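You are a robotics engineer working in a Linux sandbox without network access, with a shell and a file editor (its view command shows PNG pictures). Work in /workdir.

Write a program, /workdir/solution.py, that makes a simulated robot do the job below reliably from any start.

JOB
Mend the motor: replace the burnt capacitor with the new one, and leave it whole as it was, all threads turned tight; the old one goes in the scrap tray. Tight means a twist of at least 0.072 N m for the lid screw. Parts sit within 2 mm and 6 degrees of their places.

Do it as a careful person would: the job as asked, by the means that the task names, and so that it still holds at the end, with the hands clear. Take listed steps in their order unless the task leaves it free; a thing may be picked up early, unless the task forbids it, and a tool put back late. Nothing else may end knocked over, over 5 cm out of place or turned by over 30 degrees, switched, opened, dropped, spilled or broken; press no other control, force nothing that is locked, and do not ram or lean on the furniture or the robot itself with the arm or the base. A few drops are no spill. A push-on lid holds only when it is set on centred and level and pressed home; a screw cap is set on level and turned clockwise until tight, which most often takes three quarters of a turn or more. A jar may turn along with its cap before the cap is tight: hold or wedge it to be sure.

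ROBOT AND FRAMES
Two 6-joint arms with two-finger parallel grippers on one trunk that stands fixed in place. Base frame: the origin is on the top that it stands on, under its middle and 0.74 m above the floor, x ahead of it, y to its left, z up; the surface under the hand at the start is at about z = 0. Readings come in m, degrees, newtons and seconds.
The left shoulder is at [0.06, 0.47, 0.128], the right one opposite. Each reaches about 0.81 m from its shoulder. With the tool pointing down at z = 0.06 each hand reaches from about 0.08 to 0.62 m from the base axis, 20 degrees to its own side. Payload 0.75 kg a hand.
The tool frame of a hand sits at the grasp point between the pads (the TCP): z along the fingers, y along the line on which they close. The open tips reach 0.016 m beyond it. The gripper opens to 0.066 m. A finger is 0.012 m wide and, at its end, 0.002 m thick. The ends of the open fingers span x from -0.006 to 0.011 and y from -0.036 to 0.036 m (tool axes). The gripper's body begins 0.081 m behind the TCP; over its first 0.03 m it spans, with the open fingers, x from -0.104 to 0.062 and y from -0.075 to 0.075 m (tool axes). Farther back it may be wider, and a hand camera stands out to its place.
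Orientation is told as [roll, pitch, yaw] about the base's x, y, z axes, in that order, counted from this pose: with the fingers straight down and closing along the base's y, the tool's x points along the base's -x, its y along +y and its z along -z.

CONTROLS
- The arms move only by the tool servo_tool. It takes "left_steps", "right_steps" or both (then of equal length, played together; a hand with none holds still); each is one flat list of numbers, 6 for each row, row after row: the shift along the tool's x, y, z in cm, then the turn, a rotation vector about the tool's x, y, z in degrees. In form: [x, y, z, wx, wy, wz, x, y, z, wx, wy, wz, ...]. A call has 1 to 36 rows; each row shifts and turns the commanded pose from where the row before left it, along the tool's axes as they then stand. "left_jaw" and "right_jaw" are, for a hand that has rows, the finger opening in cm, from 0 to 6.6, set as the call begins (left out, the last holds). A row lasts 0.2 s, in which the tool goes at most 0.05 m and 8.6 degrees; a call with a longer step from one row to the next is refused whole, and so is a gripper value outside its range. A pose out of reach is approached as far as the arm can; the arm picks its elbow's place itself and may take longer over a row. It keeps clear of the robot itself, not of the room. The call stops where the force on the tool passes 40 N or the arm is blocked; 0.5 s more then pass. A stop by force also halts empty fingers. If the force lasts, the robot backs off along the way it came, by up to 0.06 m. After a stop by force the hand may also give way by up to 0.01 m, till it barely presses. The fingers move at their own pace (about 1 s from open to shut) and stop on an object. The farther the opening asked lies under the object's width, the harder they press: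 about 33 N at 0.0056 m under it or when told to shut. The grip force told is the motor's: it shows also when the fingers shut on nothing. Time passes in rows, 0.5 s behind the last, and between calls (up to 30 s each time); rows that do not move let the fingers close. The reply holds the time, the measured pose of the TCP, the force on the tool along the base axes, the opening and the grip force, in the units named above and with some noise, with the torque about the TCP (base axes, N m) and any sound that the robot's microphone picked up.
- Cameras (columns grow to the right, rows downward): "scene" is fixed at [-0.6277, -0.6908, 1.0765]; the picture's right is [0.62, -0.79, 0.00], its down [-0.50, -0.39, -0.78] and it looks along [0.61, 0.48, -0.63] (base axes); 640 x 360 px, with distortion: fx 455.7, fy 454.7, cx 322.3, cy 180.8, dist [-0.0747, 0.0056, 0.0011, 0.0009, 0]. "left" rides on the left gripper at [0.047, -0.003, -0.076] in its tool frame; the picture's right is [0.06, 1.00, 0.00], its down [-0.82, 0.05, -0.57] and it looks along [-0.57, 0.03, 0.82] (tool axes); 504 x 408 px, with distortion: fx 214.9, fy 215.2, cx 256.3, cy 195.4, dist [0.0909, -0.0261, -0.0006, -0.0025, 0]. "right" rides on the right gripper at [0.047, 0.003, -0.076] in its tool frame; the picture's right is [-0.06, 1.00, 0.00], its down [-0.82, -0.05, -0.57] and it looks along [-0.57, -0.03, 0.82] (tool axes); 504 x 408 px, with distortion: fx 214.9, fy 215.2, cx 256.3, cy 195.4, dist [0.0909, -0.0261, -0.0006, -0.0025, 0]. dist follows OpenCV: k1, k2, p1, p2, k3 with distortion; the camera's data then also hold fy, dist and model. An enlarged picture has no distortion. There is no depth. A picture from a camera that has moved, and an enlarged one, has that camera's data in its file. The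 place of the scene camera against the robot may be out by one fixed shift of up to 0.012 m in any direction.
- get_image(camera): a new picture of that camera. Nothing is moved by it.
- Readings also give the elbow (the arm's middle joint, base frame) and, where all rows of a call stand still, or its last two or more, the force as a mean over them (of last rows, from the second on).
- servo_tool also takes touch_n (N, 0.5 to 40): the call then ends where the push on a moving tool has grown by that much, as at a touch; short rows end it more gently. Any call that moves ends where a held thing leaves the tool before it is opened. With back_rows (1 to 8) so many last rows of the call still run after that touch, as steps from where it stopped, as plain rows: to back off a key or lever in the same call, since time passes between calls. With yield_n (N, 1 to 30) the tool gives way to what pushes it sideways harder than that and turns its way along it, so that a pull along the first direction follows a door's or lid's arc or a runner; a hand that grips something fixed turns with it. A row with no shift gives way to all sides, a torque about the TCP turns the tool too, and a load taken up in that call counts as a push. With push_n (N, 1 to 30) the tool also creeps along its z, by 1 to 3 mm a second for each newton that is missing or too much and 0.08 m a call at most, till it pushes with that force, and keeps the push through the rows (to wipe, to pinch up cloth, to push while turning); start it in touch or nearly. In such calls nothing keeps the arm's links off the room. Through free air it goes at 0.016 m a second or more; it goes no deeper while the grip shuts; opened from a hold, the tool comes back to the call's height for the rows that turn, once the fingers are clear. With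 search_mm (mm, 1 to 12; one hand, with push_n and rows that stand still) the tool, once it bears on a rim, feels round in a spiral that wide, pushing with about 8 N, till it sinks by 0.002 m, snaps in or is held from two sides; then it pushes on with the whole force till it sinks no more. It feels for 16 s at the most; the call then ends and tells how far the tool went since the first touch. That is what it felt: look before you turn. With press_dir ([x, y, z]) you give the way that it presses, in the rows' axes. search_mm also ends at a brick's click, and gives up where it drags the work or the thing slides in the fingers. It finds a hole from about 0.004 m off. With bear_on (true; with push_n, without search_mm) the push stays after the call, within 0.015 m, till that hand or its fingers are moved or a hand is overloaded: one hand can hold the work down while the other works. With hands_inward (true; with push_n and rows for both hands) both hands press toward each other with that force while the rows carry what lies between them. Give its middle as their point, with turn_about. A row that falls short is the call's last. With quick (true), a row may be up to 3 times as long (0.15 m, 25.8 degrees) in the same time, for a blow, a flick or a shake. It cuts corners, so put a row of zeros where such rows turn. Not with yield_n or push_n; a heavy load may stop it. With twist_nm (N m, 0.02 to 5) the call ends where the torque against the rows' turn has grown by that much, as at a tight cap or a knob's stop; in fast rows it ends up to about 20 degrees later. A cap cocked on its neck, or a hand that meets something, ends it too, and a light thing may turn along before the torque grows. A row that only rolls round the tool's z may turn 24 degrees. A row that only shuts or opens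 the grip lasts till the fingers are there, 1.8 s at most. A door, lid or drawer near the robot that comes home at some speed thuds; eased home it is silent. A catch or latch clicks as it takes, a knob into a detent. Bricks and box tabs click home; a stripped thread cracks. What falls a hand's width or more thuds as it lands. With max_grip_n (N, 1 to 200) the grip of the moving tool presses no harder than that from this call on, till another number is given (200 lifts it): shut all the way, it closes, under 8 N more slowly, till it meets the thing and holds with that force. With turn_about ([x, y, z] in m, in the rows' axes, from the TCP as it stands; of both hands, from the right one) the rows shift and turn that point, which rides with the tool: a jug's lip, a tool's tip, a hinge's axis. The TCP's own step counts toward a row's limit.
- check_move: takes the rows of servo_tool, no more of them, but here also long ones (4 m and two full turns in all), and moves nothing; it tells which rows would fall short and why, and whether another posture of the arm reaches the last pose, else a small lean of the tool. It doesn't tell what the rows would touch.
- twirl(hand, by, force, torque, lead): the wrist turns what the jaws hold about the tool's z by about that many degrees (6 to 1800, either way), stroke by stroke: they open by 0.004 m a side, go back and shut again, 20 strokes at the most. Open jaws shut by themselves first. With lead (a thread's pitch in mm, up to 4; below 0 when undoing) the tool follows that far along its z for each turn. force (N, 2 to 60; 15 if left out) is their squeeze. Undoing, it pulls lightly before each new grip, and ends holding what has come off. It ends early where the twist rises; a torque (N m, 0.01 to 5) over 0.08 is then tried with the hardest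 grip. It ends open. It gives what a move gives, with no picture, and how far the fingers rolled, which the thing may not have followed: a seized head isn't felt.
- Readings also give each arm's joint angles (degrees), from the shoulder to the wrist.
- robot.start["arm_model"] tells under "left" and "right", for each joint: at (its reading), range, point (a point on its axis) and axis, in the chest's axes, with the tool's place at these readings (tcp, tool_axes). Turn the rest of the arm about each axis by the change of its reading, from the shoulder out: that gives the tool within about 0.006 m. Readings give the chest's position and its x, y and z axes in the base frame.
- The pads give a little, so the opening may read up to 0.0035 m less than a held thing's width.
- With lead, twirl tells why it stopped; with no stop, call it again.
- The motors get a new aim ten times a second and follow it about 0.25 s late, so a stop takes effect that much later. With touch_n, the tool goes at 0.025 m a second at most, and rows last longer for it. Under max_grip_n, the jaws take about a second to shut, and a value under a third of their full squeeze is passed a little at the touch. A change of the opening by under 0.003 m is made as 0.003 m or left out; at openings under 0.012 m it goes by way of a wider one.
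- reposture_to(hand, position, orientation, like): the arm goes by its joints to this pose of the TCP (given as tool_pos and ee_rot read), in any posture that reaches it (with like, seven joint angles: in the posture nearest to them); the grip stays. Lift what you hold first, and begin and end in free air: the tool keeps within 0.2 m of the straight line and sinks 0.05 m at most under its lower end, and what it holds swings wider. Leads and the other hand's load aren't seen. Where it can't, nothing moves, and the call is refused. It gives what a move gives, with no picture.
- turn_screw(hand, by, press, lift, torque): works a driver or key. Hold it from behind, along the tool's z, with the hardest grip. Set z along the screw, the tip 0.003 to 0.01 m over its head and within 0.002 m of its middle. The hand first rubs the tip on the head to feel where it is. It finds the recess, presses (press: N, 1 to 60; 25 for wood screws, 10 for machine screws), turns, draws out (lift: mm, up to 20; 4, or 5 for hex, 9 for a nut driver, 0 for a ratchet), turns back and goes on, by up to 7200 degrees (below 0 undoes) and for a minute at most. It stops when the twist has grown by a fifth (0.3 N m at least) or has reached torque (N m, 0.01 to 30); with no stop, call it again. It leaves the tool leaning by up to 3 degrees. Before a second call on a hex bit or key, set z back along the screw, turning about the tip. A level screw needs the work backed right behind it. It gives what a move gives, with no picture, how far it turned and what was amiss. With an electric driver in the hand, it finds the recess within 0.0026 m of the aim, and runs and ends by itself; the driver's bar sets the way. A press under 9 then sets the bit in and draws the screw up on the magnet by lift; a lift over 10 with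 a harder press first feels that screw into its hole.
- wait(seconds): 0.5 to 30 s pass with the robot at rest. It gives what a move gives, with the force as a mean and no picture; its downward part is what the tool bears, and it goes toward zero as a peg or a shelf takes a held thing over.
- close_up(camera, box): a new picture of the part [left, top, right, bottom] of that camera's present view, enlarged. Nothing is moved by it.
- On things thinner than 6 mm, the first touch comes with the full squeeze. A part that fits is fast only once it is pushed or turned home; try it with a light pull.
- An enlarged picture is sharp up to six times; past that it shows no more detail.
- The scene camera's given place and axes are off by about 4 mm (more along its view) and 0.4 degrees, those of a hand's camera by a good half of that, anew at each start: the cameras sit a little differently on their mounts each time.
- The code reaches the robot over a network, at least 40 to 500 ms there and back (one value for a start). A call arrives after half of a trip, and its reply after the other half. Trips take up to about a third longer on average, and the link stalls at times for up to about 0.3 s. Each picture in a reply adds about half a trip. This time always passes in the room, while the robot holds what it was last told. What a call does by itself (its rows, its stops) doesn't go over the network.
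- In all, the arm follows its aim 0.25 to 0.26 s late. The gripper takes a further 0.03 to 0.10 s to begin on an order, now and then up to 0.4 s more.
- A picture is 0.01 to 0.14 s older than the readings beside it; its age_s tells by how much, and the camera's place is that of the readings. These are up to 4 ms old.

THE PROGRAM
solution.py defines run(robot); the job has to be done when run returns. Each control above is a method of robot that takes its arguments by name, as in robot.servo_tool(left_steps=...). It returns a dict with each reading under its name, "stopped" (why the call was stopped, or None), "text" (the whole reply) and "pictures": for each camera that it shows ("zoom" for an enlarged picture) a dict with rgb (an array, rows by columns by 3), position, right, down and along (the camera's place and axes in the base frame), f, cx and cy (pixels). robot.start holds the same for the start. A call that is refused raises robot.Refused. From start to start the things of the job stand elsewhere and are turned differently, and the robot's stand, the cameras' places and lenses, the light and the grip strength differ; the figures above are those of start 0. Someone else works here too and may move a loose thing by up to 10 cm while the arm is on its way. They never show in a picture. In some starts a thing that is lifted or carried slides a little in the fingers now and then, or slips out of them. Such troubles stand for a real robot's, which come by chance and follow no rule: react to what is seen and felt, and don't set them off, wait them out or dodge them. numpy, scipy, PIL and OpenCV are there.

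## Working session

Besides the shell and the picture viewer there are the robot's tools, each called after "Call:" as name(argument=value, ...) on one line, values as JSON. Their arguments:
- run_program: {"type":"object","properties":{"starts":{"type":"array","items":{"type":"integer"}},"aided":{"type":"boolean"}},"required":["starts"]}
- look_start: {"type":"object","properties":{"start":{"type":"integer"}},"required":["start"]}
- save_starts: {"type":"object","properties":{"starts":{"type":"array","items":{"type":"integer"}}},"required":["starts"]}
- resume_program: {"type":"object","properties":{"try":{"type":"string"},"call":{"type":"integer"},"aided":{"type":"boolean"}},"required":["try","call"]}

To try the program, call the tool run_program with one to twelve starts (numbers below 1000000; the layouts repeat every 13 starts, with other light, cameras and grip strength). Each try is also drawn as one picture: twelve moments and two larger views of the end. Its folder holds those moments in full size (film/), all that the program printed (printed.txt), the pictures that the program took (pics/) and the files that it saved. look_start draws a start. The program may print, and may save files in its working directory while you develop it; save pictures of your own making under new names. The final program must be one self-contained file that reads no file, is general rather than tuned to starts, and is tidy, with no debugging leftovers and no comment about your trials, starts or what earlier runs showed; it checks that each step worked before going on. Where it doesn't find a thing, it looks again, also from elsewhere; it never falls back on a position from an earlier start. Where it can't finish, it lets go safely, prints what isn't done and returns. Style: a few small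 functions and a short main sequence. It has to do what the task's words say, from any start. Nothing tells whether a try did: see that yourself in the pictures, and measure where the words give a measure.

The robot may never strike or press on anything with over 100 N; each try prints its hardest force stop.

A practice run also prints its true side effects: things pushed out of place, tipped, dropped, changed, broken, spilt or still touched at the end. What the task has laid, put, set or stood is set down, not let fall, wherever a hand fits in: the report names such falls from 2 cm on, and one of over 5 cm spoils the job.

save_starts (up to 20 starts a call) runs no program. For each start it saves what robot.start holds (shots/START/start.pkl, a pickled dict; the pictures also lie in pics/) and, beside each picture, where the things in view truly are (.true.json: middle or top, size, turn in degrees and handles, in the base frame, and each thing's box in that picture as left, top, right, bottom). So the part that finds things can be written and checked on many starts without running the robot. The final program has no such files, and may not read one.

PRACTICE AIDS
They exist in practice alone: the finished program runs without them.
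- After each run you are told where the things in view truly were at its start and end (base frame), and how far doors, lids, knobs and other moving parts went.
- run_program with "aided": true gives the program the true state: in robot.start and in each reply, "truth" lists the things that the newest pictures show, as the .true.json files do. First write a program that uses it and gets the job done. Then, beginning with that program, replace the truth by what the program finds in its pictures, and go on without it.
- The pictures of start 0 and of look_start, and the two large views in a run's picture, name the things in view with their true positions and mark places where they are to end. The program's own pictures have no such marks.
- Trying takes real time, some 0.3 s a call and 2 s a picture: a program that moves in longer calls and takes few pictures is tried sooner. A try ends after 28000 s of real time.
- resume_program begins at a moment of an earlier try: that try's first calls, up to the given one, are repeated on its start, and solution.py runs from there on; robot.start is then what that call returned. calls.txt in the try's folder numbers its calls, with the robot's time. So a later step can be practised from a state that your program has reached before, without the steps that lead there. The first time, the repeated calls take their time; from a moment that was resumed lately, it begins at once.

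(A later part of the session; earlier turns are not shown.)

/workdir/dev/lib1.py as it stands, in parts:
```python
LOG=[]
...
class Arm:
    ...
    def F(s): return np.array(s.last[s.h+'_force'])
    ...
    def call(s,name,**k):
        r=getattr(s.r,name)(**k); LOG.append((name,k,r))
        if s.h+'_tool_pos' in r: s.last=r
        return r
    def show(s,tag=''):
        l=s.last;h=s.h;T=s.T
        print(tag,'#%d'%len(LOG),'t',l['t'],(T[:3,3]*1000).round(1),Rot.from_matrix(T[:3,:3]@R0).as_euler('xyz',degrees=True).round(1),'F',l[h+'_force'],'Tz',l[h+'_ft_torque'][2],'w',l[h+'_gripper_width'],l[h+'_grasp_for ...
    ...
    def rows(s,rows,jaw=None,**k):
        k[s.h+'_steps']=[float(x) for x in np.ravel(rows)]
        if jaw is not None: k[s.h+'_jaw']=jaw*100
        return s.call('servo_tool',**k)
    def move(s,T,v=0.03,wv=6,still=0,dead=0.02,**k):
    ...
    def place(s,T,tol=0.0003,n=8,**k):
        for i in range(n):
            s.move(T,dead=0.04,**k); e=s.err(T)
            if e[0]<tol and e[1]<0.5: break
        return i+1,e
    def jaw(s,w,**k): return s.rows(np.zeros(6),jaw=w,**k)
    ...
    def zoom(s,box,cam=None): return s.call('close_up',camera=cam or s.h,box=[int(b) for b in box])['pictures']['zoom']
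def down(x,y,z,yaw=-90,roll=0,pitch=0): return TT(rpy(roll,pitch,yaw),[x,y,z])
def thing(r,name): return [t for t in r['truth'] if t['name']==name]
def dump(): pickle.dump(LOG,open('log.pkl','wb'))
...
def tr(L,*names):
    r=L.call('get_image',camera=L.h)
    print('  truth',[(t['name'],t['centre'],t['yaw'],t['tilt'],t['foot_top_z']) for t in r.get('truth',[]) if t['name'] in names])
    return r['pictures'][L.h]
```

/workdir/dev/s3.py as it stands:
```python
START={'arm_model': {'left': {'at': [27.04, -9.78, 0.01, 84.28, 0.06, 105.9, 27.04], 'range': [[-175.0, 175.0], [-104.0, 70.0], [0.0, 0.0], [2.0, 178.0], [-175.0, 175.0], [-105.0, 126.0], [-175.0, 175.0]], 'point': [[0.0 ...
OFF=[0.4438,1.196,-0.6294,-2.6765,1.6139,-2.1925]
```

```bash
cd /workdir && cat dev/lib1.py dev/s3.py dev/e.py; cat tile.py
```

```text
LOG=[]
PLAY=np.array([0.08,0.9,0.36,0.15,0.22,0.08])
class Arm:
    def __init__(s,robot,h,start=None):
        s.r=robot; s.h=h; s.last=robot.start; s.K=Kin(start or robot.start,h); s.off=np.zeros(6); s.side=np.zeros(6); s.play=PLAY.copy(); s.C=None
    @property
    def q(s): return ik(s.K,toolT(s.last,s.h),q6(s.last,s.h))
    @property
    def T(s): return s.K.fk(s.q+s.off)
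    @property
    def F(s): return np.array(s.last[s.h+'_force'])
    @property
    def w(s): return s.last[s.h+'_gripper_width']
    def call(s,name,**k):
        r=getattr(s.r,name)(**k); LOG.append((name,k,r))
        if s.h+'_tool_pos' in r: s.last=r
        return r
    def show(s,tag=''):
        l=s.last;h=s.h;T=s.T
        print(tag,'#%d'%len(LOG),'t',l['t'],(T[:3,3]*1000).round(1),Rot.from_matrix(T[:3,:3]@R0).as_euler('xyz',degrees=True).round(1),'F',l[h+'_force'],'Tz',l[h+'_ft_torque'][2],'w',l[h+'_gripper_width'],l[h+'_grasp_force'],s.note())
    def note(s): return ' | '.join(x for x in s.last['text'].split('\n') if not x.startswith(('left_','right_','chest','t:','left joints','right joints')))
    def rows(s,rows,jaw=None,**k):
        k[s.h+'_steps']=[float(x) for x in np.ravel(rows)]
        if jaw is not None: k[s.h+'_jaw']=jaw*100
        return s.call('servo_tool',**k)
    def move(s,T,v=0.03,wv=6,still=0,dead=0.02,**k):
        q=s.q; T0=s.K.fk(q+s.off); d=T[:3,3]-T0[:3,3]; w=rv(T[:3,:3]@T0[:3,:3].T)
        n=int(np.clip(np.ceil(max(np.linalg.norm(d)/v,np.linalg.norm(w)/wv)),1,36-still))
        C=s.K.fk(q+s.side*s.play); rows=[]
        for i in range(1,n+1):
            qn=ik(s.K,nudge(T0,np.r_[d,w]*i/n),q+s.off)-s.off
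            s.side=np.where(abs(qn-q)>dead/n,np.sign(qn-q),s.side); q=qn
            Cn=s.K.fk(q+s.side*s.play); D=np.linalg.inv(C)@Cn; C=Cn
            rows.append(np.r_[D[:3,3]*100,rv(D[:3,:3])])
        return s.rows(rows+[np.zeros(6)]*still,**k)
    def err(s,T):
        N=s.T; return np.linalg.norm(T[:3,3]-N[:3,3]),np.linalg.norm(rv(T[:3,:3]@N[:3,:3].T))
    def place(s,T,tol=0.0003,n=8,**k):
        for i in range(n):
            s.move(T,dead=0.04,**k); e=s.err(T)
            if e[0]<tol and e[1]<0.5: break
        return i+1,e
    def jaw(s,w,**k): return s.rows(np.zeros(6),jaw=w,**k)
    def pic(s): return s.call('get_image',camera=s.h)['pictures'][s.h]
    def zoom(s,box,cam=None): return s.call('close_up',camera=cam or s.h,box=[int(b) for b in box])['pictures']['zoom']
def down(x,y,z,yaw=-90,roll=0,pitch=0): return TT(rpy(roll,pitch,yaw),[x,y,z])
def thing(r,name): return [t for t in r['truth'] if t['name']==name]
def dump(): pickle.dump(LOG,open('log.pkl','wb'))
def roll(a,dz=0,pre=0):
    n=int(np.ceil(abs(a)/23.9)); return [np.zeros(6)]*pre+[np.array([0,0,dz*100/n,0,0,a/n])]*n
def tr(L,*names):
    r=L.call('get_image',camera=L.h)
    print('  truth',[(t['name'],t['centre'],t['yaw'],t['tilt'],t['foot_top_z']) for t in r.get('truth',[]) if t['name'] in names])
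    return r['pictures'][L.h]
START={'arm_model': {'left': {'at': [27.04, -9.78, 0.01, 84.28, 0.06, 105.9, 27.04], 'range': [[-175.0, 175.0], [-104.0, 70.0], [0.0, 0.0], [2.0, 178.0], [-175.0, 175.0], [-105.0, 126.0], [-175.0, 175.0]], 'point': [[0.06, 0.47, -0.048], [0.06, 0.47, 0.0], [0.06, 0.47, 0.0], [0.0669, 0.4665, 0.3058], [0.2385, 0.3789, 0.3592], [0.3244, 0.3351, 0.386], [0.3237, 0.3353, 0.2812]], 'axis': [[0.0, 0.0, -1.0], [0.4545, 0.8907, 0.0], [0.0, 0.0, 0.0], [0.4545, 0.8907, 0.0], [-0.8583, 0.438, -0.2672], [0.4548, 0.8906, -0.0009], [0.0067, -0.0024, 1.0]], 'slides': [False, False, False, False, False, False, False], 'tcp': [0.3231, 0.3356, 0.1862], 'tool_axes': [[-1.0, -0.0006, 0.0059], [-0.0006, 1.0, 0.0024], [-0.0059, 0.0024, -1.0]]}, 'right': {'at': [0.02, -19.26, 0.0, 90.76, -0.01, 108.85, -0.18], 'range': [[-175.0, 175.0], [-104.0, 70.0], [0.0, 0.0], [2.0, 178.0], [-175.0, 175.0], [-105.0, 126.0], [-175.0, 175.0]], 'point': [[0.06, -0.47, -0.048], [0.06, -0.47, 0.0], [0.06, -0.47, 0.0], [0.0173, -0.47, 0.3029], [0.207, -0.4699, 0.3663], [0.3018, -0.4699, 0.398], [0.3011, -0.4699, 0.2933]], 'axis': [[0.0, 0.0, 1.0], [-0.0004, 1.0, 0.0], [0.0, 0.0, 0.0], [-0.0004, 1.0, 0.0], [0.9484, 0.0004, 0.3172], [-0.0003, 1.0, -0.0002], [-0.0063, -0.0002, -1.0]], 'slides': [False, False, False, False, False, False, False], 'tcp': [0.3006, -0.4699, 0.1983], 'tool_axes': [[-1.0, -0.0026, 0.0055], [-0.0026, 1.0, -0.0002], [-0.0055, -0.0002, -1.0]]}}, 'chest position': [0.0001, -0.0001, 0.128]}
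OFF=[0.4438,1.196,-0.6294,-2.6765,1.6139,-2.1925]
def run(robot):
  try:
    L=Arm(robot,'left',START); L.off=np.array(OFF); y0=0.1
    L.call('wait',seconds=0.5)
    tr(L,'burnt capacitor'); print(thing(LOG[-1][2],'burnt capacitor'))
    L.place(down(0.139,y0+0.0115,0.18),tol=0.0006,n=3,v=0.003,jaw=0.034); L.show()
    L.place(down(0.139,y0+0.0115,0.152),tol=0.001,n=2,v=0.005); L.show()
    L.jaw(0.0); L.show('grip'); tr(L,'burnt capacitor')
    for i in range(12):
        L.rows([[0,0,-0.1,0,0,0]]*3); L.show('pull')
        if L.T[2,3]>0.168: break
    tr(L,'burnt capacitor')
    L.move(down(0.14,y0+0.03,0.2),v=0.005); tr(L,'burnt capacitor'); L.zoom([176,60,336,220])
    L.move(down(0.2,-0.02,0.22)); L.show()
    R=Arm(robot,'right',START); R.last=L.last
    R.move(down(0.35,-0.3,0.25,60,0,-30));R.move(down(0.27,-0.11,0.17,120,0,-55),still=2); R.show()
    p=R.pic(); u=project(p,camT(p),[0.2,-0.02,0.2])[0]; print(u); R.zoom([u[0]-50,u[1]-45,u[0]+50,u[1]+45])
    R.move(down(0.35,-0.3,0.25,60,0,-30)); L.last=R.last
    L.move(down(0.26,0.27,0.22)); tr(L,'scrap tray')
    L.move(down(0.26,0.27,0.06,-60),v=0.015); L.show(); tr(L,'burnt capacitor')
    L.move(down(0.26,0.27,0.02,-60),v=0.002,touch_n=8); L.show('down'); tr(L,'burnt capacitor')
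    L.jaw(0.034); tr(L,'burnt capacitor'); L.move(down(0.26,0.27,0.1,-60),v=0.01); tr(L,'burnt capacitor'); L.zoom([176,60,336,220])
    L.move(down(0.24,0.25,0.22))
    for p,o in (([0.14,0.03,0.22],-90),([0.14,0.014,0.17],-90),([0.14,0.014,0.17],-180),([0.14,0.014,0.17],-90),([0.14,0.014,0.17],0),([0.14,0.014,0.17],-90)):
        L.move(down(p[0],y0+p[1],p[2],o),still=2,wv=8,jaw=0.066); L.pic(); L.zoom([176,60,336,200]); L.show()
  finally: dump()
import sys,cv2,numpy as np
def tile(files,out,cols=2,W=640):
    ims=[]
    for f in files:
        im=cv2.imread(f) if isinstance(f,str) else f
        s=W/im.shape[1]; im=cv2.resize(im,None,fx=s,fy=s,interpolation=cv2.INTER_AREA if s<1 else cv2.INTER_CUBIC)[:,:W]
        if isinstance(f,str): cv2.putText(im,f.split('/')[-1],(5,18),0,0.55,(0,255,255),1)
        ims.append(im)
    rows=[]
    for i in range(0,len(ims),cols):
        r=ims[i:i+cols]; H=max(x.shape[0] for x in r)
        r=[np.pad(x,((0,H-x.shape[0]),(0,W-x.shape[1]),(0,0))) for x in r]+[np.zeros((H,W,3),np.uint8)]*(cols-len(r))
        rows.append(np.hstack(r))
    cv2.imwrite(out,np.vstack(rows))
if __name__=='__main__':
    tile(sys.argv[3:],'v/a.png',int(sys.argv[1]),int(sys.argv[2]))
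```

```bash
cd /workdir && ls runs/010_start3 runs/010_start3/pics | head -80; tail -20 runs/010_start3/calls.txt; cat ba3.py; cat t.py
```

```text
runs/010_start3:
calls.txt
film
film.png
log.pkl
pics
printed.txt
solution.py

runs/010_start3/pics:
123_zoom.json
123_zoom.png
126_left.json
126_left.png
132_left.json
132_left.png
146_left.json
146_left.png
148_left.json
148_left.png
149_zoom.json
149_zoom.png
153_right.json
153_right.png
154_zoom.json
154_zoom.png
158_left.json
158_left.png
160_left.json
160_left.png
162_left.json
162_left.png
164_left.json
164_left.png
166_left.json
166_left.png
167_zoom.json
167_zoom.png
170_left.json
170_left.png
171_zoom.json
171_zoom.png
174_left.json
174_left.png
175_zoom.json
175_zoom.png
177_left.json
177_left.png
178_zoom.json
178_zoom.png
180_left.json
180_left.png
181_zoom.json
181_zoom.png
183_left.json
183_left.png
184_zoom.json
184_zoom.png
186_left.json
186_left.png
187_zoom.json
187_zoom.png
143 331.5 s close_up
144 333.1 s servo_tool
145 335.3 s servo_tool
146 335.3 s get_image
147 335.4 s close_up
148 336.8 s servo_tool
149 336.9 s get_image
150 336.9 s close_up
151 340.4 s servo_tool
152 340.4 s get_image
153 340.5 s close_up
154 343.9 s servo_tool
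155 344.0 s get_image
156 344.1 s close_up
157 347.4 s servo_tool
158 347.5 s get_image
159 347.6 s close_up
160 351.0 s servo_tool
161 351.0 s get_image
162 351.1 s close_up
from ba2 import *
x=np.load('dev/xl2.npy')
g=np.array([65,215,5,195,6,122,178,-251,-60,24,156,-139.4,-171.4,2.5,56,112.])
E0=model(g)[120:]
W=views('runs/010_start3')[-12:]+views('runs/009_start3')[-12:]
def fitq(ps,r,E,rngs,d=np.zeros(6),w=4):
    for rng in rngs:
        ob=[]
        for p in ps:
            T=pred('left',p,r,x[:6]+d,x[6:]); q,n,ok=find_edges(p,T,E,rng*(1.5 if 'dist' not in p else 1),p['rgb'].astype('f4')); ok&=vis('left',ps[0],T,E)&seen(T,E); ob.append((p,q[ok],n[ok],E[ok,:3]))
        o=least_squares(lambda d:np.concatenate([((project(p,pred('left',p,r,x[:6]+d,x[6:]),X)-q)*n).sum(1) for p,q,n,X in ob]+[d*w]),d,loss='cauchy',f_scale=rng/6); d=o.x
    return d,np.median(abs(o.fun)),len(o.fun)
def grid(im,x0,y1,res,st=0.01):
    im=im[:,:,::-1].copy(); im=(255*(im/255)**0.6).astype('u1')
    for x in np.arange(np.ceil(x0/st)*st,x0+im.shape[1]*res,st): u=int(round((x-x0)/res)); cv2.line(im,(u,0),(u,12),(0,0,255)); cv2.putText(im,'%d'%round(x*1000),(u-10,24),0,0.35,(0,0,255))
    for y in np.arange(np.floor(y1/st)*st,y1-im.shape[0]*res,-st): v=int(round((y1-y)/res)); cv2.line(im,(0,v),(12,v),(0,0,255)); cv2.putText(im,'%d'%round(y*1000),(14,v+4),0,0.35,(0,0,255))
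    return im
if __name__=='__main__':
    D=[]
    for i in range(0,24,2):
        d,m,n=fitq([W[i][2]],W[i][3],E0,(3,2,2)); D.append(d); print(d.round(2),round(m,2),n)
    np.save('dev/D.npy',D)
    cv2.imwrite('v/a.png',np.hstack([grid(ortho(W[i+1][2],pred('left',W[i+1][2],W[i][3],x[:6]+D[i//2],x[6:]),0.105,0.175,0.035,0.165,z,0.0002),0.105,0.165,0.0002) for i,z in ((0,0.130),(0,0.125),(18,0.125),(16,0.125))]))
import sys,glob; sys.path.insert(0,'dev')
from vis import *; from tile import tile
ims=[]
for s in list(range(13))+list(range(100,140)):
    d=pickle.load(open(f'shots/{s}/start.pkl','rb')); p=d['pictures']['scene']; T=camT(p)
    th={t['name']:t for t in json.load(open(f'shots/{s}/pics/000_scene.true.json'))['things']}
    c=np.array(th['terminal box lid']['centre']); u=project(p,T,c+[0,0,-0.05])[0].astype(int)
    im=np.pad(p['rgb'],((100,100),(120,120),(0,0)))[u[1]+100-65:u[1]+100+65,u[0]:u[0]+240,::-1].copy(); cv2.putText(im,str(s),(2,14),0,0.5,(0,255,255)); ims.append(im)
    if s>=100: print(s,s%13,c[:2],th.get('new capacitor',{}).get('centre'),th.get('scrap tray',{}).get('centre'),p['position'].round(2)) if s<108 else None
tile(ims[13:],'v/a.png',6,240)
```

View /workdir/start0/pics/000_scene.png

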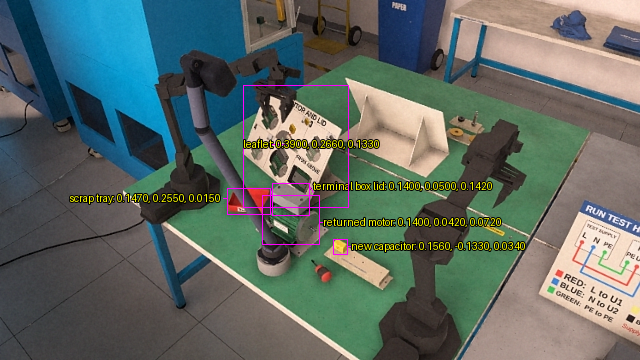

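```bash
cd /workdir && python3 tile.py 3 504 runs/010_start3/pics/{170_left,171_zoom,174_left,175_zoom,177_left,178_zoom,148_left,149_zoom,154_zoom}.png; cat ba.py ba2.py
```

```text
import sys; sys.path.insert(0,'dev')
from vis import *; from tile import tile
st=pickle.load(open('shots/3/start.pkl','rb')); K={h:Kin(st,h) for h in ('left','right')}
V=views('runs/005_start3')
def fmask(p):
    im=p['rgb'].astype(int); m=((im[...,1]-im[...,0]<25)&(im.max(2)<90)).astype('u1'); m[:140]=0; m[330:]=1
    m=cv2.morphologyEx(m,cv2.MORPH_OPEN,np.ones((3,3)))
    return cv2.dilate(m,np.ones((9,9)))>0
M={'right':fmask(V[22][2]),'left':fmask(V[32][2])}
VL=[v for v in V[:14]]
def pred(h,p,r,dq,cam):
    q=q6(r,h); D=K[h].fk(q+dq)@np.linalg.inv(K[h].fk(q))
    return D@camT(p)@TT(vr(cam[3:]),cam[:3]*1e-3)
E=rect([0.14,0.1,0.162],0.056,0.112,0.007)
def vis(h,p,T,E):
    u=project(p,T,E[:,:3]); i=np.clip(np.round(u).astype(int),0,[503,407]); return ~M[h][i[:,1],i[:,0]]
if __name__=='__main__':
    # init from the two hand-marked views
    x=np.zeros(12)
    W=views('runs/004_start3')
    X=np.array([[0.112,0.156,0.162],[0.168,0.156,.162],[0.168,0.044,.162],[0.112,0.044,.162]])
    obs=[(W[0],(np.array([(257,97),(353,100),(345,262),(273,260)])+.5)*504/640-.5,X),(W[2],(np.array([(243,168),(365,170),(353,342),(264,339)])+.5)*504/640-.5,X)]
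    S=np.array([[0.14,0.146,0.164],[0.14,0.054,0.164]])
    for i,uv in ((4,[(1296-1140,129),(1383-1140,131)]),(8,[(1045-760,390-308),(941-760,390-308)]),(5,[(181,440-308),(235,489-308)])):
        obs.append((V[i if i!=8 else 7],(np.array(uv)+.5)*504/380-.5,S))
    o=least_squares(lambda x:np.concatenate([(project(v[2],pred('left',v[2],v[3],x[:6],x[6:]),X)-uv).ravel() for v,uv,X in obs]+[x[:6]*.3,x[6:9]*.5,x[9:]*4]),x); x=o.x; print(x,np.abs(o.fun).max())
    for rng in (8,5,3,2,2):
        ob=[]
        for h,c,p,r in VL[:10]+VL[13:]:
            T=pred(h,p,r,x[:6],x[6:]); q,n,ok=find_edges(p,T,E,rng,p['rgb'].astype('f4')); ok&=vis(h,p,T,E); ob.append((p,r,q[ok],n[ok],E[ok,:3]))
        o=least_squares(lambda x:np.concatenate([((project(p,pred('left',p,r,x[:6],x[6:]),X)-q)*n).sum(1) for p,r,q,n,X in ob]+[x[:6]*.3,x[6:9]*.5,x[9:]*4]),x,loss='cauchy',f_scale=rng/4); x=o.x
        print(x,np.median(abs(o.fun)),np.percentile(abs(o.fun),90))
    np.save('dev/xl.npy',x)
    def grid(im,x0,y1,res):
        im=im[:,:,::-1].copy()
        for x in np.arange(np.ceil(x0*50)/50,x0+im.shape[1]*res,0.02): u=int((x-x0)/res); cv2.line(im,(u,0),(u,12),(0,0,255)); cv2.putText(im,'%d'%round(x*1000),(u-10,24),0,0.35,(0,0,255))
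        for y in np.arange(np.floor(y1*50)/50,y1-im.shape[0]*res,-0.02): v=int((y1-y)/res); cv2.line(im,(0,v),(12,v),(0,0,255)); cv2.putText(im,'%d'%round(y*1000),(14,v+4),0,0.35,(0,0,255))
        return im
    cv2.imwrite('v/a.png',np.hstack([grid(ortho(V[i][2],pred('left',V[i][2],V[i][3],x[:6],x[6:]),0.03,0.25,-0.3,0.24,z,0.0006),0.03,0.24,0.0006) for i,z in ((0,0.008),(10,0.008),(10,0.025),(12,0.025))]))
from ba import *
x=np.load('dev/xl.npy')
def model(g):
    g=g*1e-3
    px0,px1,py0,py1,pz,rx0,rx1,ry0,ry1,rz,hx,h1,h2,hr,lx,ly=g
    return np.vstack([rect([0.14,0.1,0.162],lx,ly,0.007,0.003) [:0],
        seg([.14-lx/2,.051,.162],[.14-lx/2,.149,.162],40),seg([.14+lx/2,.051,.162],[.14+lx/2,.149,.162],40),seg([.119,.1-ly/2,.162],[.161,.1-ly/2,.162],20),seg([.119,.1+ly/2,.162],[.161,.1+ly/2,.162],20),
        seg([px0,py0+.004,pz],[px0,py1-.004,pz],50),seg([px1,py0+.004,pz],[px1,py1-.004,pz],50),seg([px0+.004,py0,pz],[px1-.004,py0,pz],40),seg([px0+.004,py1,pz],[px1-.004,py1,pz],40),
        seg([rx0,ry0+.004,rz],[rx0,ry1-.004,rz],50),seg([rx1,ry0+.004,rz],[rx1,ry1-.004,rz],50),seg([rx0+.004,ry0,rz],[rx1-.004,ry0,rz],20),seg([rx0+.004,ry1,rz],[rx1-.004,ry1,rz],20),
        circ([hx,h1,rz],hr,12),circ([hx,h2,rz],hr,12)])
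def hidden(T,X,lo,hi):
    o=T[:3,3]; d=X-o; t0=(np.array(lo)-o)/d; t1=(np.array(hi)-o)/d
    a=np.minimum(t0,t1).max(1); b=np.maximum(t0,t1).min(1); return (a<b)&(a<0.97)&(b>0)
def seen(T,E):
    X=E[:,:3]; low=X[:,2]<0.1
    hid=hidden(T,X,[.11,.042,.12],[.17,.158,.163])|hidden(T,X,[.084,.022,.04],[.196,.19,.105])|hidden(T,X,[.1,.022,.01],[.18,.19,.125])|hidden(T,X,[.144,-.104,.028],[.168,-.062,.052])
    # silhouette only: skip top edges whose side wall faces the camera
    return ~(hid&low)&(((X-T[:3,3])@T[:3,2])>0.6*np.linalg.norm(X-T[:3,3],axis=1))
g=np.array([65,215,5,195,8,123.5,177.5,-246,-59,28,156,-138,-170,2.4,56,112.])
if __name__=='__main__':
  N=14; d=np.zeros((N,6)); g0=g.copy()
  def cam(i,x,d): return pred('left',V[i][2],V[i][3],x[:6]+d[i],x[6:])
  for rng in (4,3,2,2):
    E=model(g); ob=[]
    for i in range(N):
        p=V[i][2]; T=cam(i,x,d); q,n,ok=find_edges(p,T,E,rng,p['rgb'].astype('f4')); ok&=vis('left',p,T,E)&seen(T,E); ob.append((p,q[ok],n[ok],ok))
    def res(z):
        x=z[:12];g=z[12:28];d=z[28:].reshape(N,6);E=model(g)
        return np.concatenate([((project(p,cam(i,x,d),E[ok,:3])-q)*n).sum(1) for i,(p,q,n,ok) in enumerate(ob)]+[x[:6]*.1,x[6:9]*.1,x[9:]*1,d.ravel()*4,(g-g0)*.02])
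    o=least_squares(res,np.r_[x,g,d.ravel()],loss='cauchy',f_scale=rng/6,max_nfev=8); x=o.x[:12];g=o.x[12:28];d=o.x[28:].reshape(N,6)
    print(x,g,np.median(abs(o.fun)),np.percentile(abs(o.fun),90))
  print(d.round(2)); np.save('dev/xl2.npy',x)
  E=model(g); tile([draw(V[i][2],cam(i,x,d),E[seen(cam(i,x,d),E)]) for i in (1,10)]+[V[i][2]['rgb'][:,:,::-1] for i in (33,39)],'v/a.png',2,700)
```

View /workdir/v/a.png

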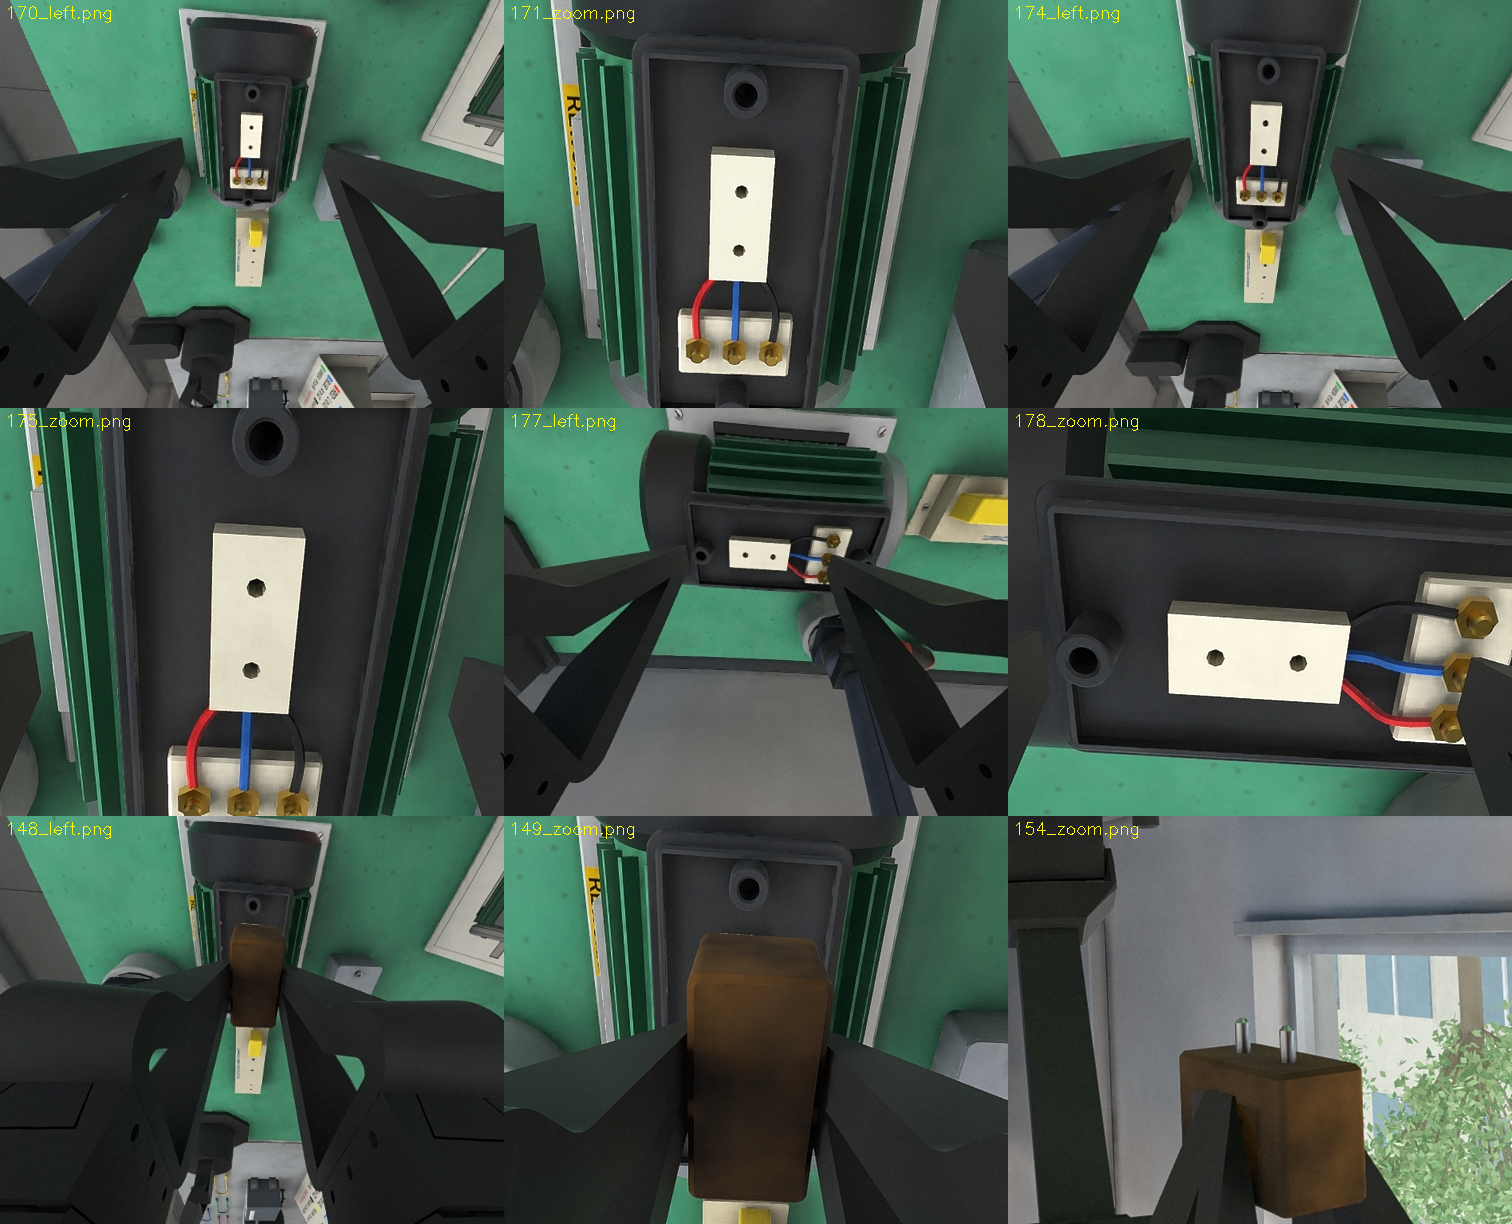

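```bash
cd /workdir && cat > dev/e.py <<'E'
def run(robot):
  try:
    L=Arm(robot,'left',START); L.off=np.array(OFF); y0=0.1
    L.call('wait',seconds=0.5)
    L.move(down(0.156,y0-0.1,0.21),jaw=0.034)
    L.move(down(0.156,y0-0.186,0.12),still=2); tr(L,'new capacitor'); L.zoom([176,60,336,220]); print(thing(LOG[-1][2],'new capacitor'))
    L.place(down(0.156,y0-0.1855,0.075),tol=0.0006,n=3,v=0.01); L.show(); tr(L,'new capacitor'); L.zoom([176,60,336,220])
    L.place(down(0.156,y0-0.1855,0.046),tol=0.001,n=2,v=0.005); L.show()
    L.jaw(0.0); L.show('grip'); tr(L,'new capacitor'); L.zoom([176,60,336,240])
    L.move(down(0.156,y0-0.1855,0.08),v=0.004); L.show('lift'); tr(L,'new capacitor'); L.zoom([176,60,336,240])
    L.move(down(0.156,y0-0.1855,0.2)); 
    L.move(down(0.14,y0-0.03,0.2),still=2); L.show(); tr(L,'new capacitor'); L.zoom([176,40,336,240])
    L.move(down(0.14,y0-0.02,0.17),still=2,v=0.01); L.show(); tr(L,'new capacitor'); L.zoom([176,40,336,240])
    L.place(down(0.14,y0+0.0115,0.166),v=0.005,n=3); L.show(); tr(L,'new capacitor'); L.zoom([176,40,336,240]); print(thing(LOG[-1][2],'new capacitor'))
  finally: dump()
E
cat dev/vis.py dev/lib1.py dev/s3.py dev/e.py > solution.py
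```

```text
(no output)
```

Call:
resume_program(try="010_start3", call=162, aided=true)

```text
start 3: the program ran to its end; ended at 375 s after 30 calls; force stops 0; side effects: cr new is still touched; picture: runs/013_start3/film.png
truly, at the start (base frame, m): terminal box lid middle [0.14, 0.1, 0.142], turned -90.0 degrees; new capacitor middle [0.156, -0.083, 0.034], turned -90.0 degrees; scrap top [0.273, 0.29, 0.004], turned -59.0 degrees; leaflet middle [0.469, 0.287, 0.133], turned -89.0 degrees; scrap tray middle [0.273, 0.29, 0.015], turned -59.0 degrees; returned motor middle [0.14, 0.092, 0.072], turned -90.0 degrees
truly, at the end (base frame, m): terminal box lid middle [0.281, 0.01, 0.02], turned -90.0 degrees; new capacitor middle [0.142, 0.116, 0.148], turned -90.0 degrees; lid screw middle [0.28, 0.055, 0.027], turned 60.0 degrees; lid screw middle [0.28, -0.036, 0.027], turned -126.0 degrees; returned motor middle [0.14, 0.093, 0.072], turned -90.0 degrees; scrap tray middle [0.273, 0.29, 0.015], turned -59.0 degrees; stubby screwdriver middle [-0.044, -0.109, 0.017], turned 71.0 degrees; leaflet middle [0.469, 0.287, 0.133], turned -89.0 degrees
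  truth [('new capacitor', [0.156, -0.083, 0.034], -90.0, 0, [0.017, 0.05])]
[{'name': 'new capacitor', 'centre': [0.156, -0.083, 0.034], 'size': [0.038, 0.02, 0.033], 'yaw': -90.0, 'tilt': 0, 'foot_top_z': [0.017, 0.05]}]
 #8 t 359.3 [156.5 -85.1  74.4] [ -0.1   0.2 -89.8] F [1.0, -6.6, 0.3] Tz 0.02 w 0.0338 0.1 
  truth [('new capacitor', [0.156, -0.083, 0.034], -90.0, 0, [0.017, 0.05])]
 #12 t 362.0 [156.7 -85.8  48.1] [  0.5  -0.4 -90.1] F [-0.2, 0.2, 0.8] Tz 0.01 w 0.0338 0.0 
grip #13 t 363.1 [154.7 -85.9  51.1] [  0.4  -0.3 -90.3] F [-2.6, 5.1, -0.4] Tz 0.03 w 0.019 33.2 
  truth [('new capacitor', [0.157, -0.083, 0.035], -90.0, 1, [0.018, 0.052])]
lift #16 t 365.4 [157.1 -86.1  80.5] [ -0.   -0.2 -89.6] F [-2.3, 9.9, -2.7] Tz 0.05 w 0.019 32.9 
  truth [('new capacitor', [0.159, -0.083, 0.064], -89.0, 1, [0.048, 0.081])]
 #20 t 368.9 [139.   71.5 207.4] [ -0.2  -1.2 -90.4] F [1.4, -6.2, 1.6] Tz 0.01 w 0.019 33.1 
  truth [('new capacitor', [0.14, 0.075, 0.19], -90.0, 1, [0.173, 0.207])]
 #23 t 370.9 [141.4  79.3 170.5] [  0.2  -0.5 -90. ] F [0.2, -1.9, 0.7] Tz -0.01 w 0.019 33.0 
  truth [('new capacitor', [0.143, 0.083, 0.153], -90.0, 1, [0.136, 0.17])]
 #28 t 374.6 [140.5 112.3 166.1] [  0.1   0.  -90.1] F [0.2, -0.4, 1.3] Tz 0.0 w 0.019 32.9 
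  truth [('new capacitor', [0.142, 0.116, 0.148], -90.0, 1, [0.132, 0.165])]
[{'name': 'new capacitor', 'centre': [0.142, 0.116, 0.148], 'size': [0.038, 0.02, 0.033], 'yaw': -90.0, 'tilt': 1, 'foot_top_z': [0.131, 0.165]}]
```

```bash
cd /workdir && ls runs/013_start3/pics; tail -5 runs/013_start3/calls.txt; python3 tile.py 4 400 $(ls runs/013_start3/pics/*.png | tail -14)
```

```text
189_zoom.json
189_zoom.png
193_left.json
193_left.png
194_zoom.json
194_zoom.png
198_left.json
198_left.png
199_zoom.json
199_zoom.png
203_left.json
203_left.png
204_zoom.json
204_zoom.png
206_left.json
206_left.png
207_zoom.json
207_zoom.png
210_left.json
210_left.png
211_zoom.json
211_zoom.png
214_left.json
214_left.png
215_zoom.json
215_zoom.png
219_left.json
219_left.png
220_zoom.json
220_zoom.png
188 373.0 s servo_tool
189 373.8 s servo_tool
190 374.6 s servo_tool
191 374.6 s get_image
192 374.7 s close_up
```

View /workdir/v/a.png

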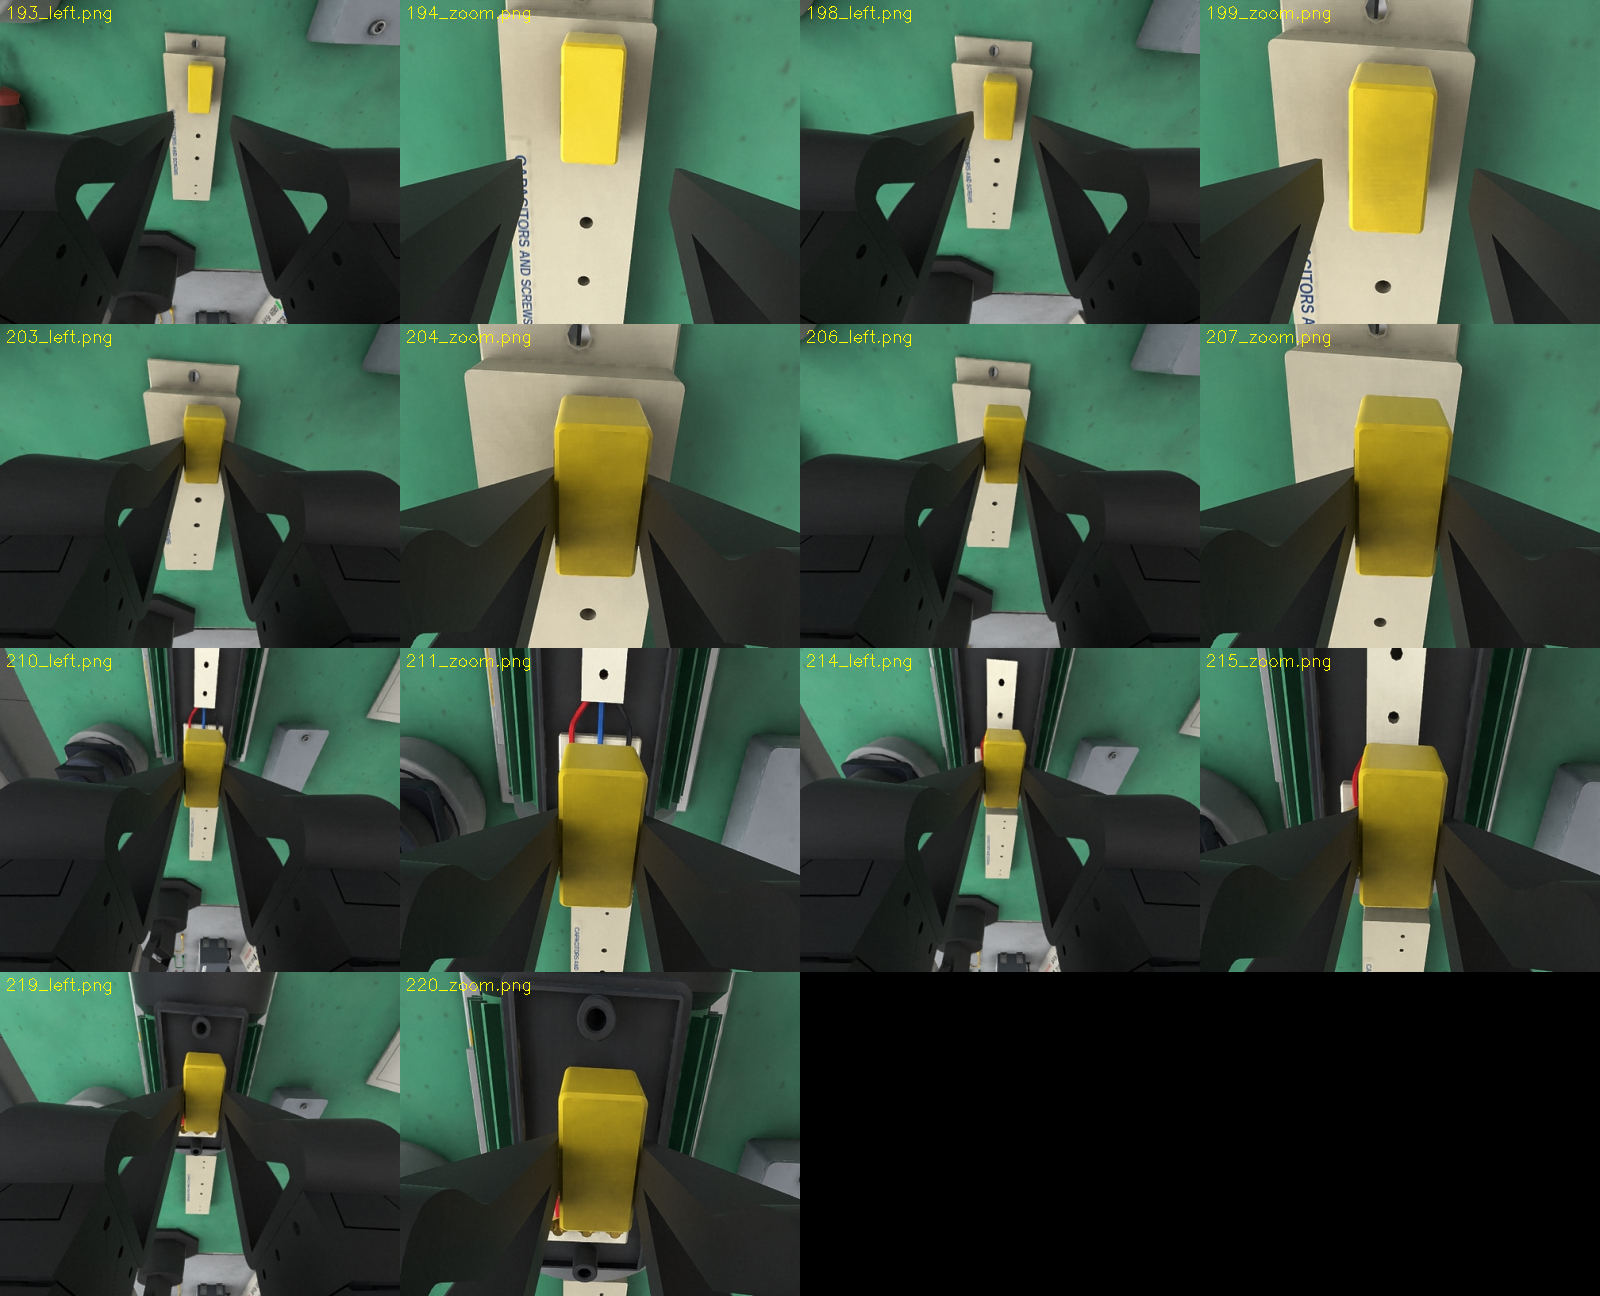

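```bash
cd /workdir && cat > dev/e.py <<'E'
def run(robot):
  try:
    L=Arm(robot,'left',START); L.off=np.array(OFF); y0=0.1
    L.call('wait',seconds=0.5); L.show()
    L.rows(np.zeros((3,6)),push_n=15,search_mm=4); L.show('search'); tr(L,'new capacitor'); L.zoom([176,40,336,240])
    L.call('wait',seconds=0.5); L.show()
  finally: dump()
E
cat dev/vis.py dev/lib1.py dev/s3.py dev/e.py > solution.py
```

```text
(no output)
```

Call:
resume_program(try="013_start3", call=192, aided=true)

```text
start 3: the program ran to its end; ended at 389 s after 5 calls; force stops 0; side effects: cr new is still touched; picture: runs/014_start3/film.png
truly, at the start (base frame, m): terminal box lid middle [0.14, 0.1, 0.142], turned -90.0 degrees; new capacitor middle [0.156, -0.083, 0.034], turned -90.0 degrees; scrap top [0.273, 0.29, 0.004], turned -59.0 degrees; leaflet middle [0.469, 0.287, 0.133], turned -89.0 degrees; scrap tray middle [0.273, 0.29, 0.015], turned -59.0 degrees; returned motor middle [0.14, 0.092, 0.072], turned -90.0 degrees
truly, at the end (base frame, m): terminal box lid middle [0.281, 0.01, 0.02], turned -90.0 degrees; new capacitor middle [0.14, 0.115, 0.142], turned -90.0 degrees; lid screw middle [0.28, 0.055, 0.027], turned 60.0 degrees; lid screw middle [0.28, -0.036, 0.027], turned -126.0 degrees; returned motor middle [0.14, 0.092, 0.072], turned -90.0 degrees; scrap tray middle [0.273, 0.29, 0.015], turned -59.0 degrees; stubby screwdriver middle [-0.044, -0.109, 0.017], turned 71.0 degrees; leaflet middle [0.469, 0.287, 0.133], turned -89.0 degrees
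 #1 t 375.8 [138.3 111.7 167.3] [ -0.2  -0.5 -90.4] F [-1.9, -2.1, 8.9] Tz 0.01 w 0.0188 33.3 
search #2 t 388.1 [138.2 111.8 163.5] [  0.   -1.4 -90.2] F [-0.3, -1.8, 1.0] Tz 0.04 w 0.0188 33.0 the left tool went since the first touch: [-0.0002, 0.0002, -0.0041] | stopped in row 3 (left hand): it sank and bears again, or is held from two sides; the commanded pose is now the measured one
  truth [('new capacitor', [0.14, 0.115, 0.142], -90.0, 2, [0.125, 0.16])]
 #5 t 389.4 [138.2 111.8 163.5] [  0.   -1.4 -90.2] F [0.6, -0.2, 1.4] Tz 0.02 w 0.0188 33.0
```

```bash
cd /workdir && cat > dev/e.py <<'E'
def run(robot):
  try:
    L=Arm(robot,'left',START); L.off=np.array(OFF); y0=0.1
    L.call('wait',seconds=0.5); L.show()
    for i in range(12):
        L.rows([[0,0,0.1,0,0,0]]*3+[[0]*6]*2); L.show('push')
        if L.last['stopped'] or L.F[2]>36: break
    tr(L,'new capacitor')
    L.rows([[0,0,-0.3*(i+1)/8,0,0,0]]*8); L.show('back')
    L.jaw(0.034); L.show(); tr(L,'new capacitor'); L.zoom([176,40,336,240])
    L.move(down(0.14,y0+0.014,0.2),v=0.01); L.show(); tr(L,'new capacitor'); L.zoom([176,40,336,240])
  finally: dump()
E
cat dev/vis.py dev/lib1.py dev/s3.py dev/e.py > solution.py
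```

```text
(no output)
```

Call:
resume_program(try="014_start3", call=197, aided=true)

```text
start 3: the program ran to its end; ended at 414 s after 21 calls; force stops 0; side effects: none; picture: runs/015_start3/film.png
truly, at the start (base frame, m): terminal box lid middle [0.14, 0.1, 0.142], turned -90.0 degrees; new capacitor middle [0.156, -0.083, 0.034], turned -90.0 degrees; scrap top [0.273, 0.29, 0.004], turned -59.0 degrees; leaflet middle [0.469, 0.287, 0.133], turned -89.0 degrees; scrap tray middle [0.273, 0.29, 0.015], turned -59.0 degrees; returned motor middle [0.14, 0.092, 0.072], turned -90.0 degrees
truly, at the end (base frame, m): terminal box lid middle [0.281, 0.01, 0.02], turned -90.0 degrees; new capacitor middle [0.14, 0.115, 0.14], turned -90.0 degrees; lid screw middle [0.28, 0.055, 0.027], turned 60.0 degrees; lid screw middle [0.28, -0.036, 0.027], turned -126.0 degrees; scrap top [0.273, 0.29, 0.004], turned -59.0 degrees; returned motor middle [0.14, 0.092, 0.072], turned -90.0 degrees; scrap tray middle [0.273, 0.29, 0.015], turned -59.0 degrees; stubby screwdriver middle [-0.044, -0.109, 0.017], turned 71.0 degrees; leaflet middle [0.469, 0.287, 0.133], turned -89.0 degrees
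 #1 t 390.4 [138.3 111.8 163.5] [  0.   -1.4 -90.2] F [0.0, -1.0, 1.3] Tz 0.01 w 0.0188 33.3 
push #2 t 392.0 [138.3 111.8 163.5] [  0.   -1.4 -90.2] F [-0.6, 0.5, 10.2] Tz 0.02 w 0.0188 32.5 
push #3 t 393.5 [138.3 111.9 163.5] [  0.   -1.5 -90.2] F [-0.5, 2.9, 14.6] Tz 0.04 w 0.0188 32.5 
push #4 t 395.1 [138.2 111.9 163.3] [  0.2  -1.8 -90.3] F [0.1, 4.1, 17.1] Tz 0.0 w 0.0188 33.2 
push #5 t 396.6 [138.1 111.5 162.7] [  0.2  -2.2 -90.3] F [-0.5, 5.2, 19.0] Tz -0.05 w 0.0188 32.7 
push #6 t 398.2 [138.1 110.4 161.4] [  0.3  -2.7 -90.3] F [0.1, 3.9, 20.8] Tz -0.01 w 0.0188 33.0 heard: snap
push #7 t 399.8 [138.  110.3 160.5] [  0.4  -2.9 -90.3] F [-1.4, 6.1, 23.1] Tz 0.03 w 0.0188 32.5 
push #8 t 401.3 [138.  110.4 160.4] [  0.4  -3.2 -90.3] F [-0.7, 8.0, 27.7] Tz 0.05 w 0.0188 33.3 
push #9 t 402.9 [138.1 110.4 160.3] [  0.5  -3.5 -90.4] F [-1.0, 9.7, 31.7] Tz 0.04 w 0.0188 32.8 
push #10 t 404.5 [138.1 110.  159.2] [  0.5  -3.7 -90.3] F [-1.8, 9.8, 34.6] Tz -0.01 w 0.019 32.6 
push #11 t 406.0 [138.1 109.4 157.7] [  0.6  -4.  -90.3] F [-2.1, 9.9, 34.6] Tz 0.0 w 0.019 33.0 
push #12 t 407.6 [137.9 108.9 156.4] [  0.6  -4.3 -90.3] F [-1.6, 10.7, 34.3] Tz 0.01 w 0.019 32.7 
push #13 t 409.1 [137.9 108.5 155.5] [  0.7  -4.5 -90.3] F [-1.7, 13.0, 34.1] Tz -0.01 w 0.019 33.3 
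  truth [('new capacitor', [0.14, 0.114, 0.14], -90.0, 0, [0.123, 0.156])]
back #15 t 411.4 [138.4 109.9 156.1] [  0.   -1.4 -90.2] F [2.0, -4.8, -17.3] Tz 0.02 w 0.0188 33.0 
 #16 t 412.3 [138.  112.2 158.1] [ -0.1  -0.6 -90.2] F [-0.1, 0.5, -2.3] Tz -0.02 w 0.0338 0.2 
  truth [('new capacitor', [0.14, 0.115, 0.14], -90.0, 1, [0.123, 0.157])]
 #19 t 414.1 [140.4 114.2 201.7] [ -0.1  -0.5 -89.9] F [-0.4, 0.3, -3.2] Tz 0.02 w 0.0338 0.1 
  truth [('new capacitor', [0.14, 0.115, 0.14], -90.0, 1, [0.123, 0.157])]
```

```bash
cd /workdir && ls runs/009_start3/pics/*.png | tr '\n' ' '; python3 tile.py 4 400 $(ls runs/009_start3/pics/*.png | head -12)
```

```text
runs/009_start3/pics/076_left.png runs/009_start3/pics/085_left.png runs/009_start3/pics/087_left.png runs/009_start3/pics/089_left.png runs/009_start3/pics/094_left.png runs/009_start3/pics/097_left.png runs/009_start3/pics/102_left.png runs/009_start3/pics/103_zoom.png runs/009_start3/pics/106_left.png runs/009_start3/pics/107_zoom.png runs/009_start3/pics/109_left.png runs/009_start3/pics/110_zoom.png runs/009_start3/pics/113_left.png runs/009_start3/pics/114_zoom.png runs/009_start3/pics/117_left.png runs/009_start3/pics/118_zoom.png runs/009_start3/pics/121_left.png runs/009_start3/pics/122_zoom.png 
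```

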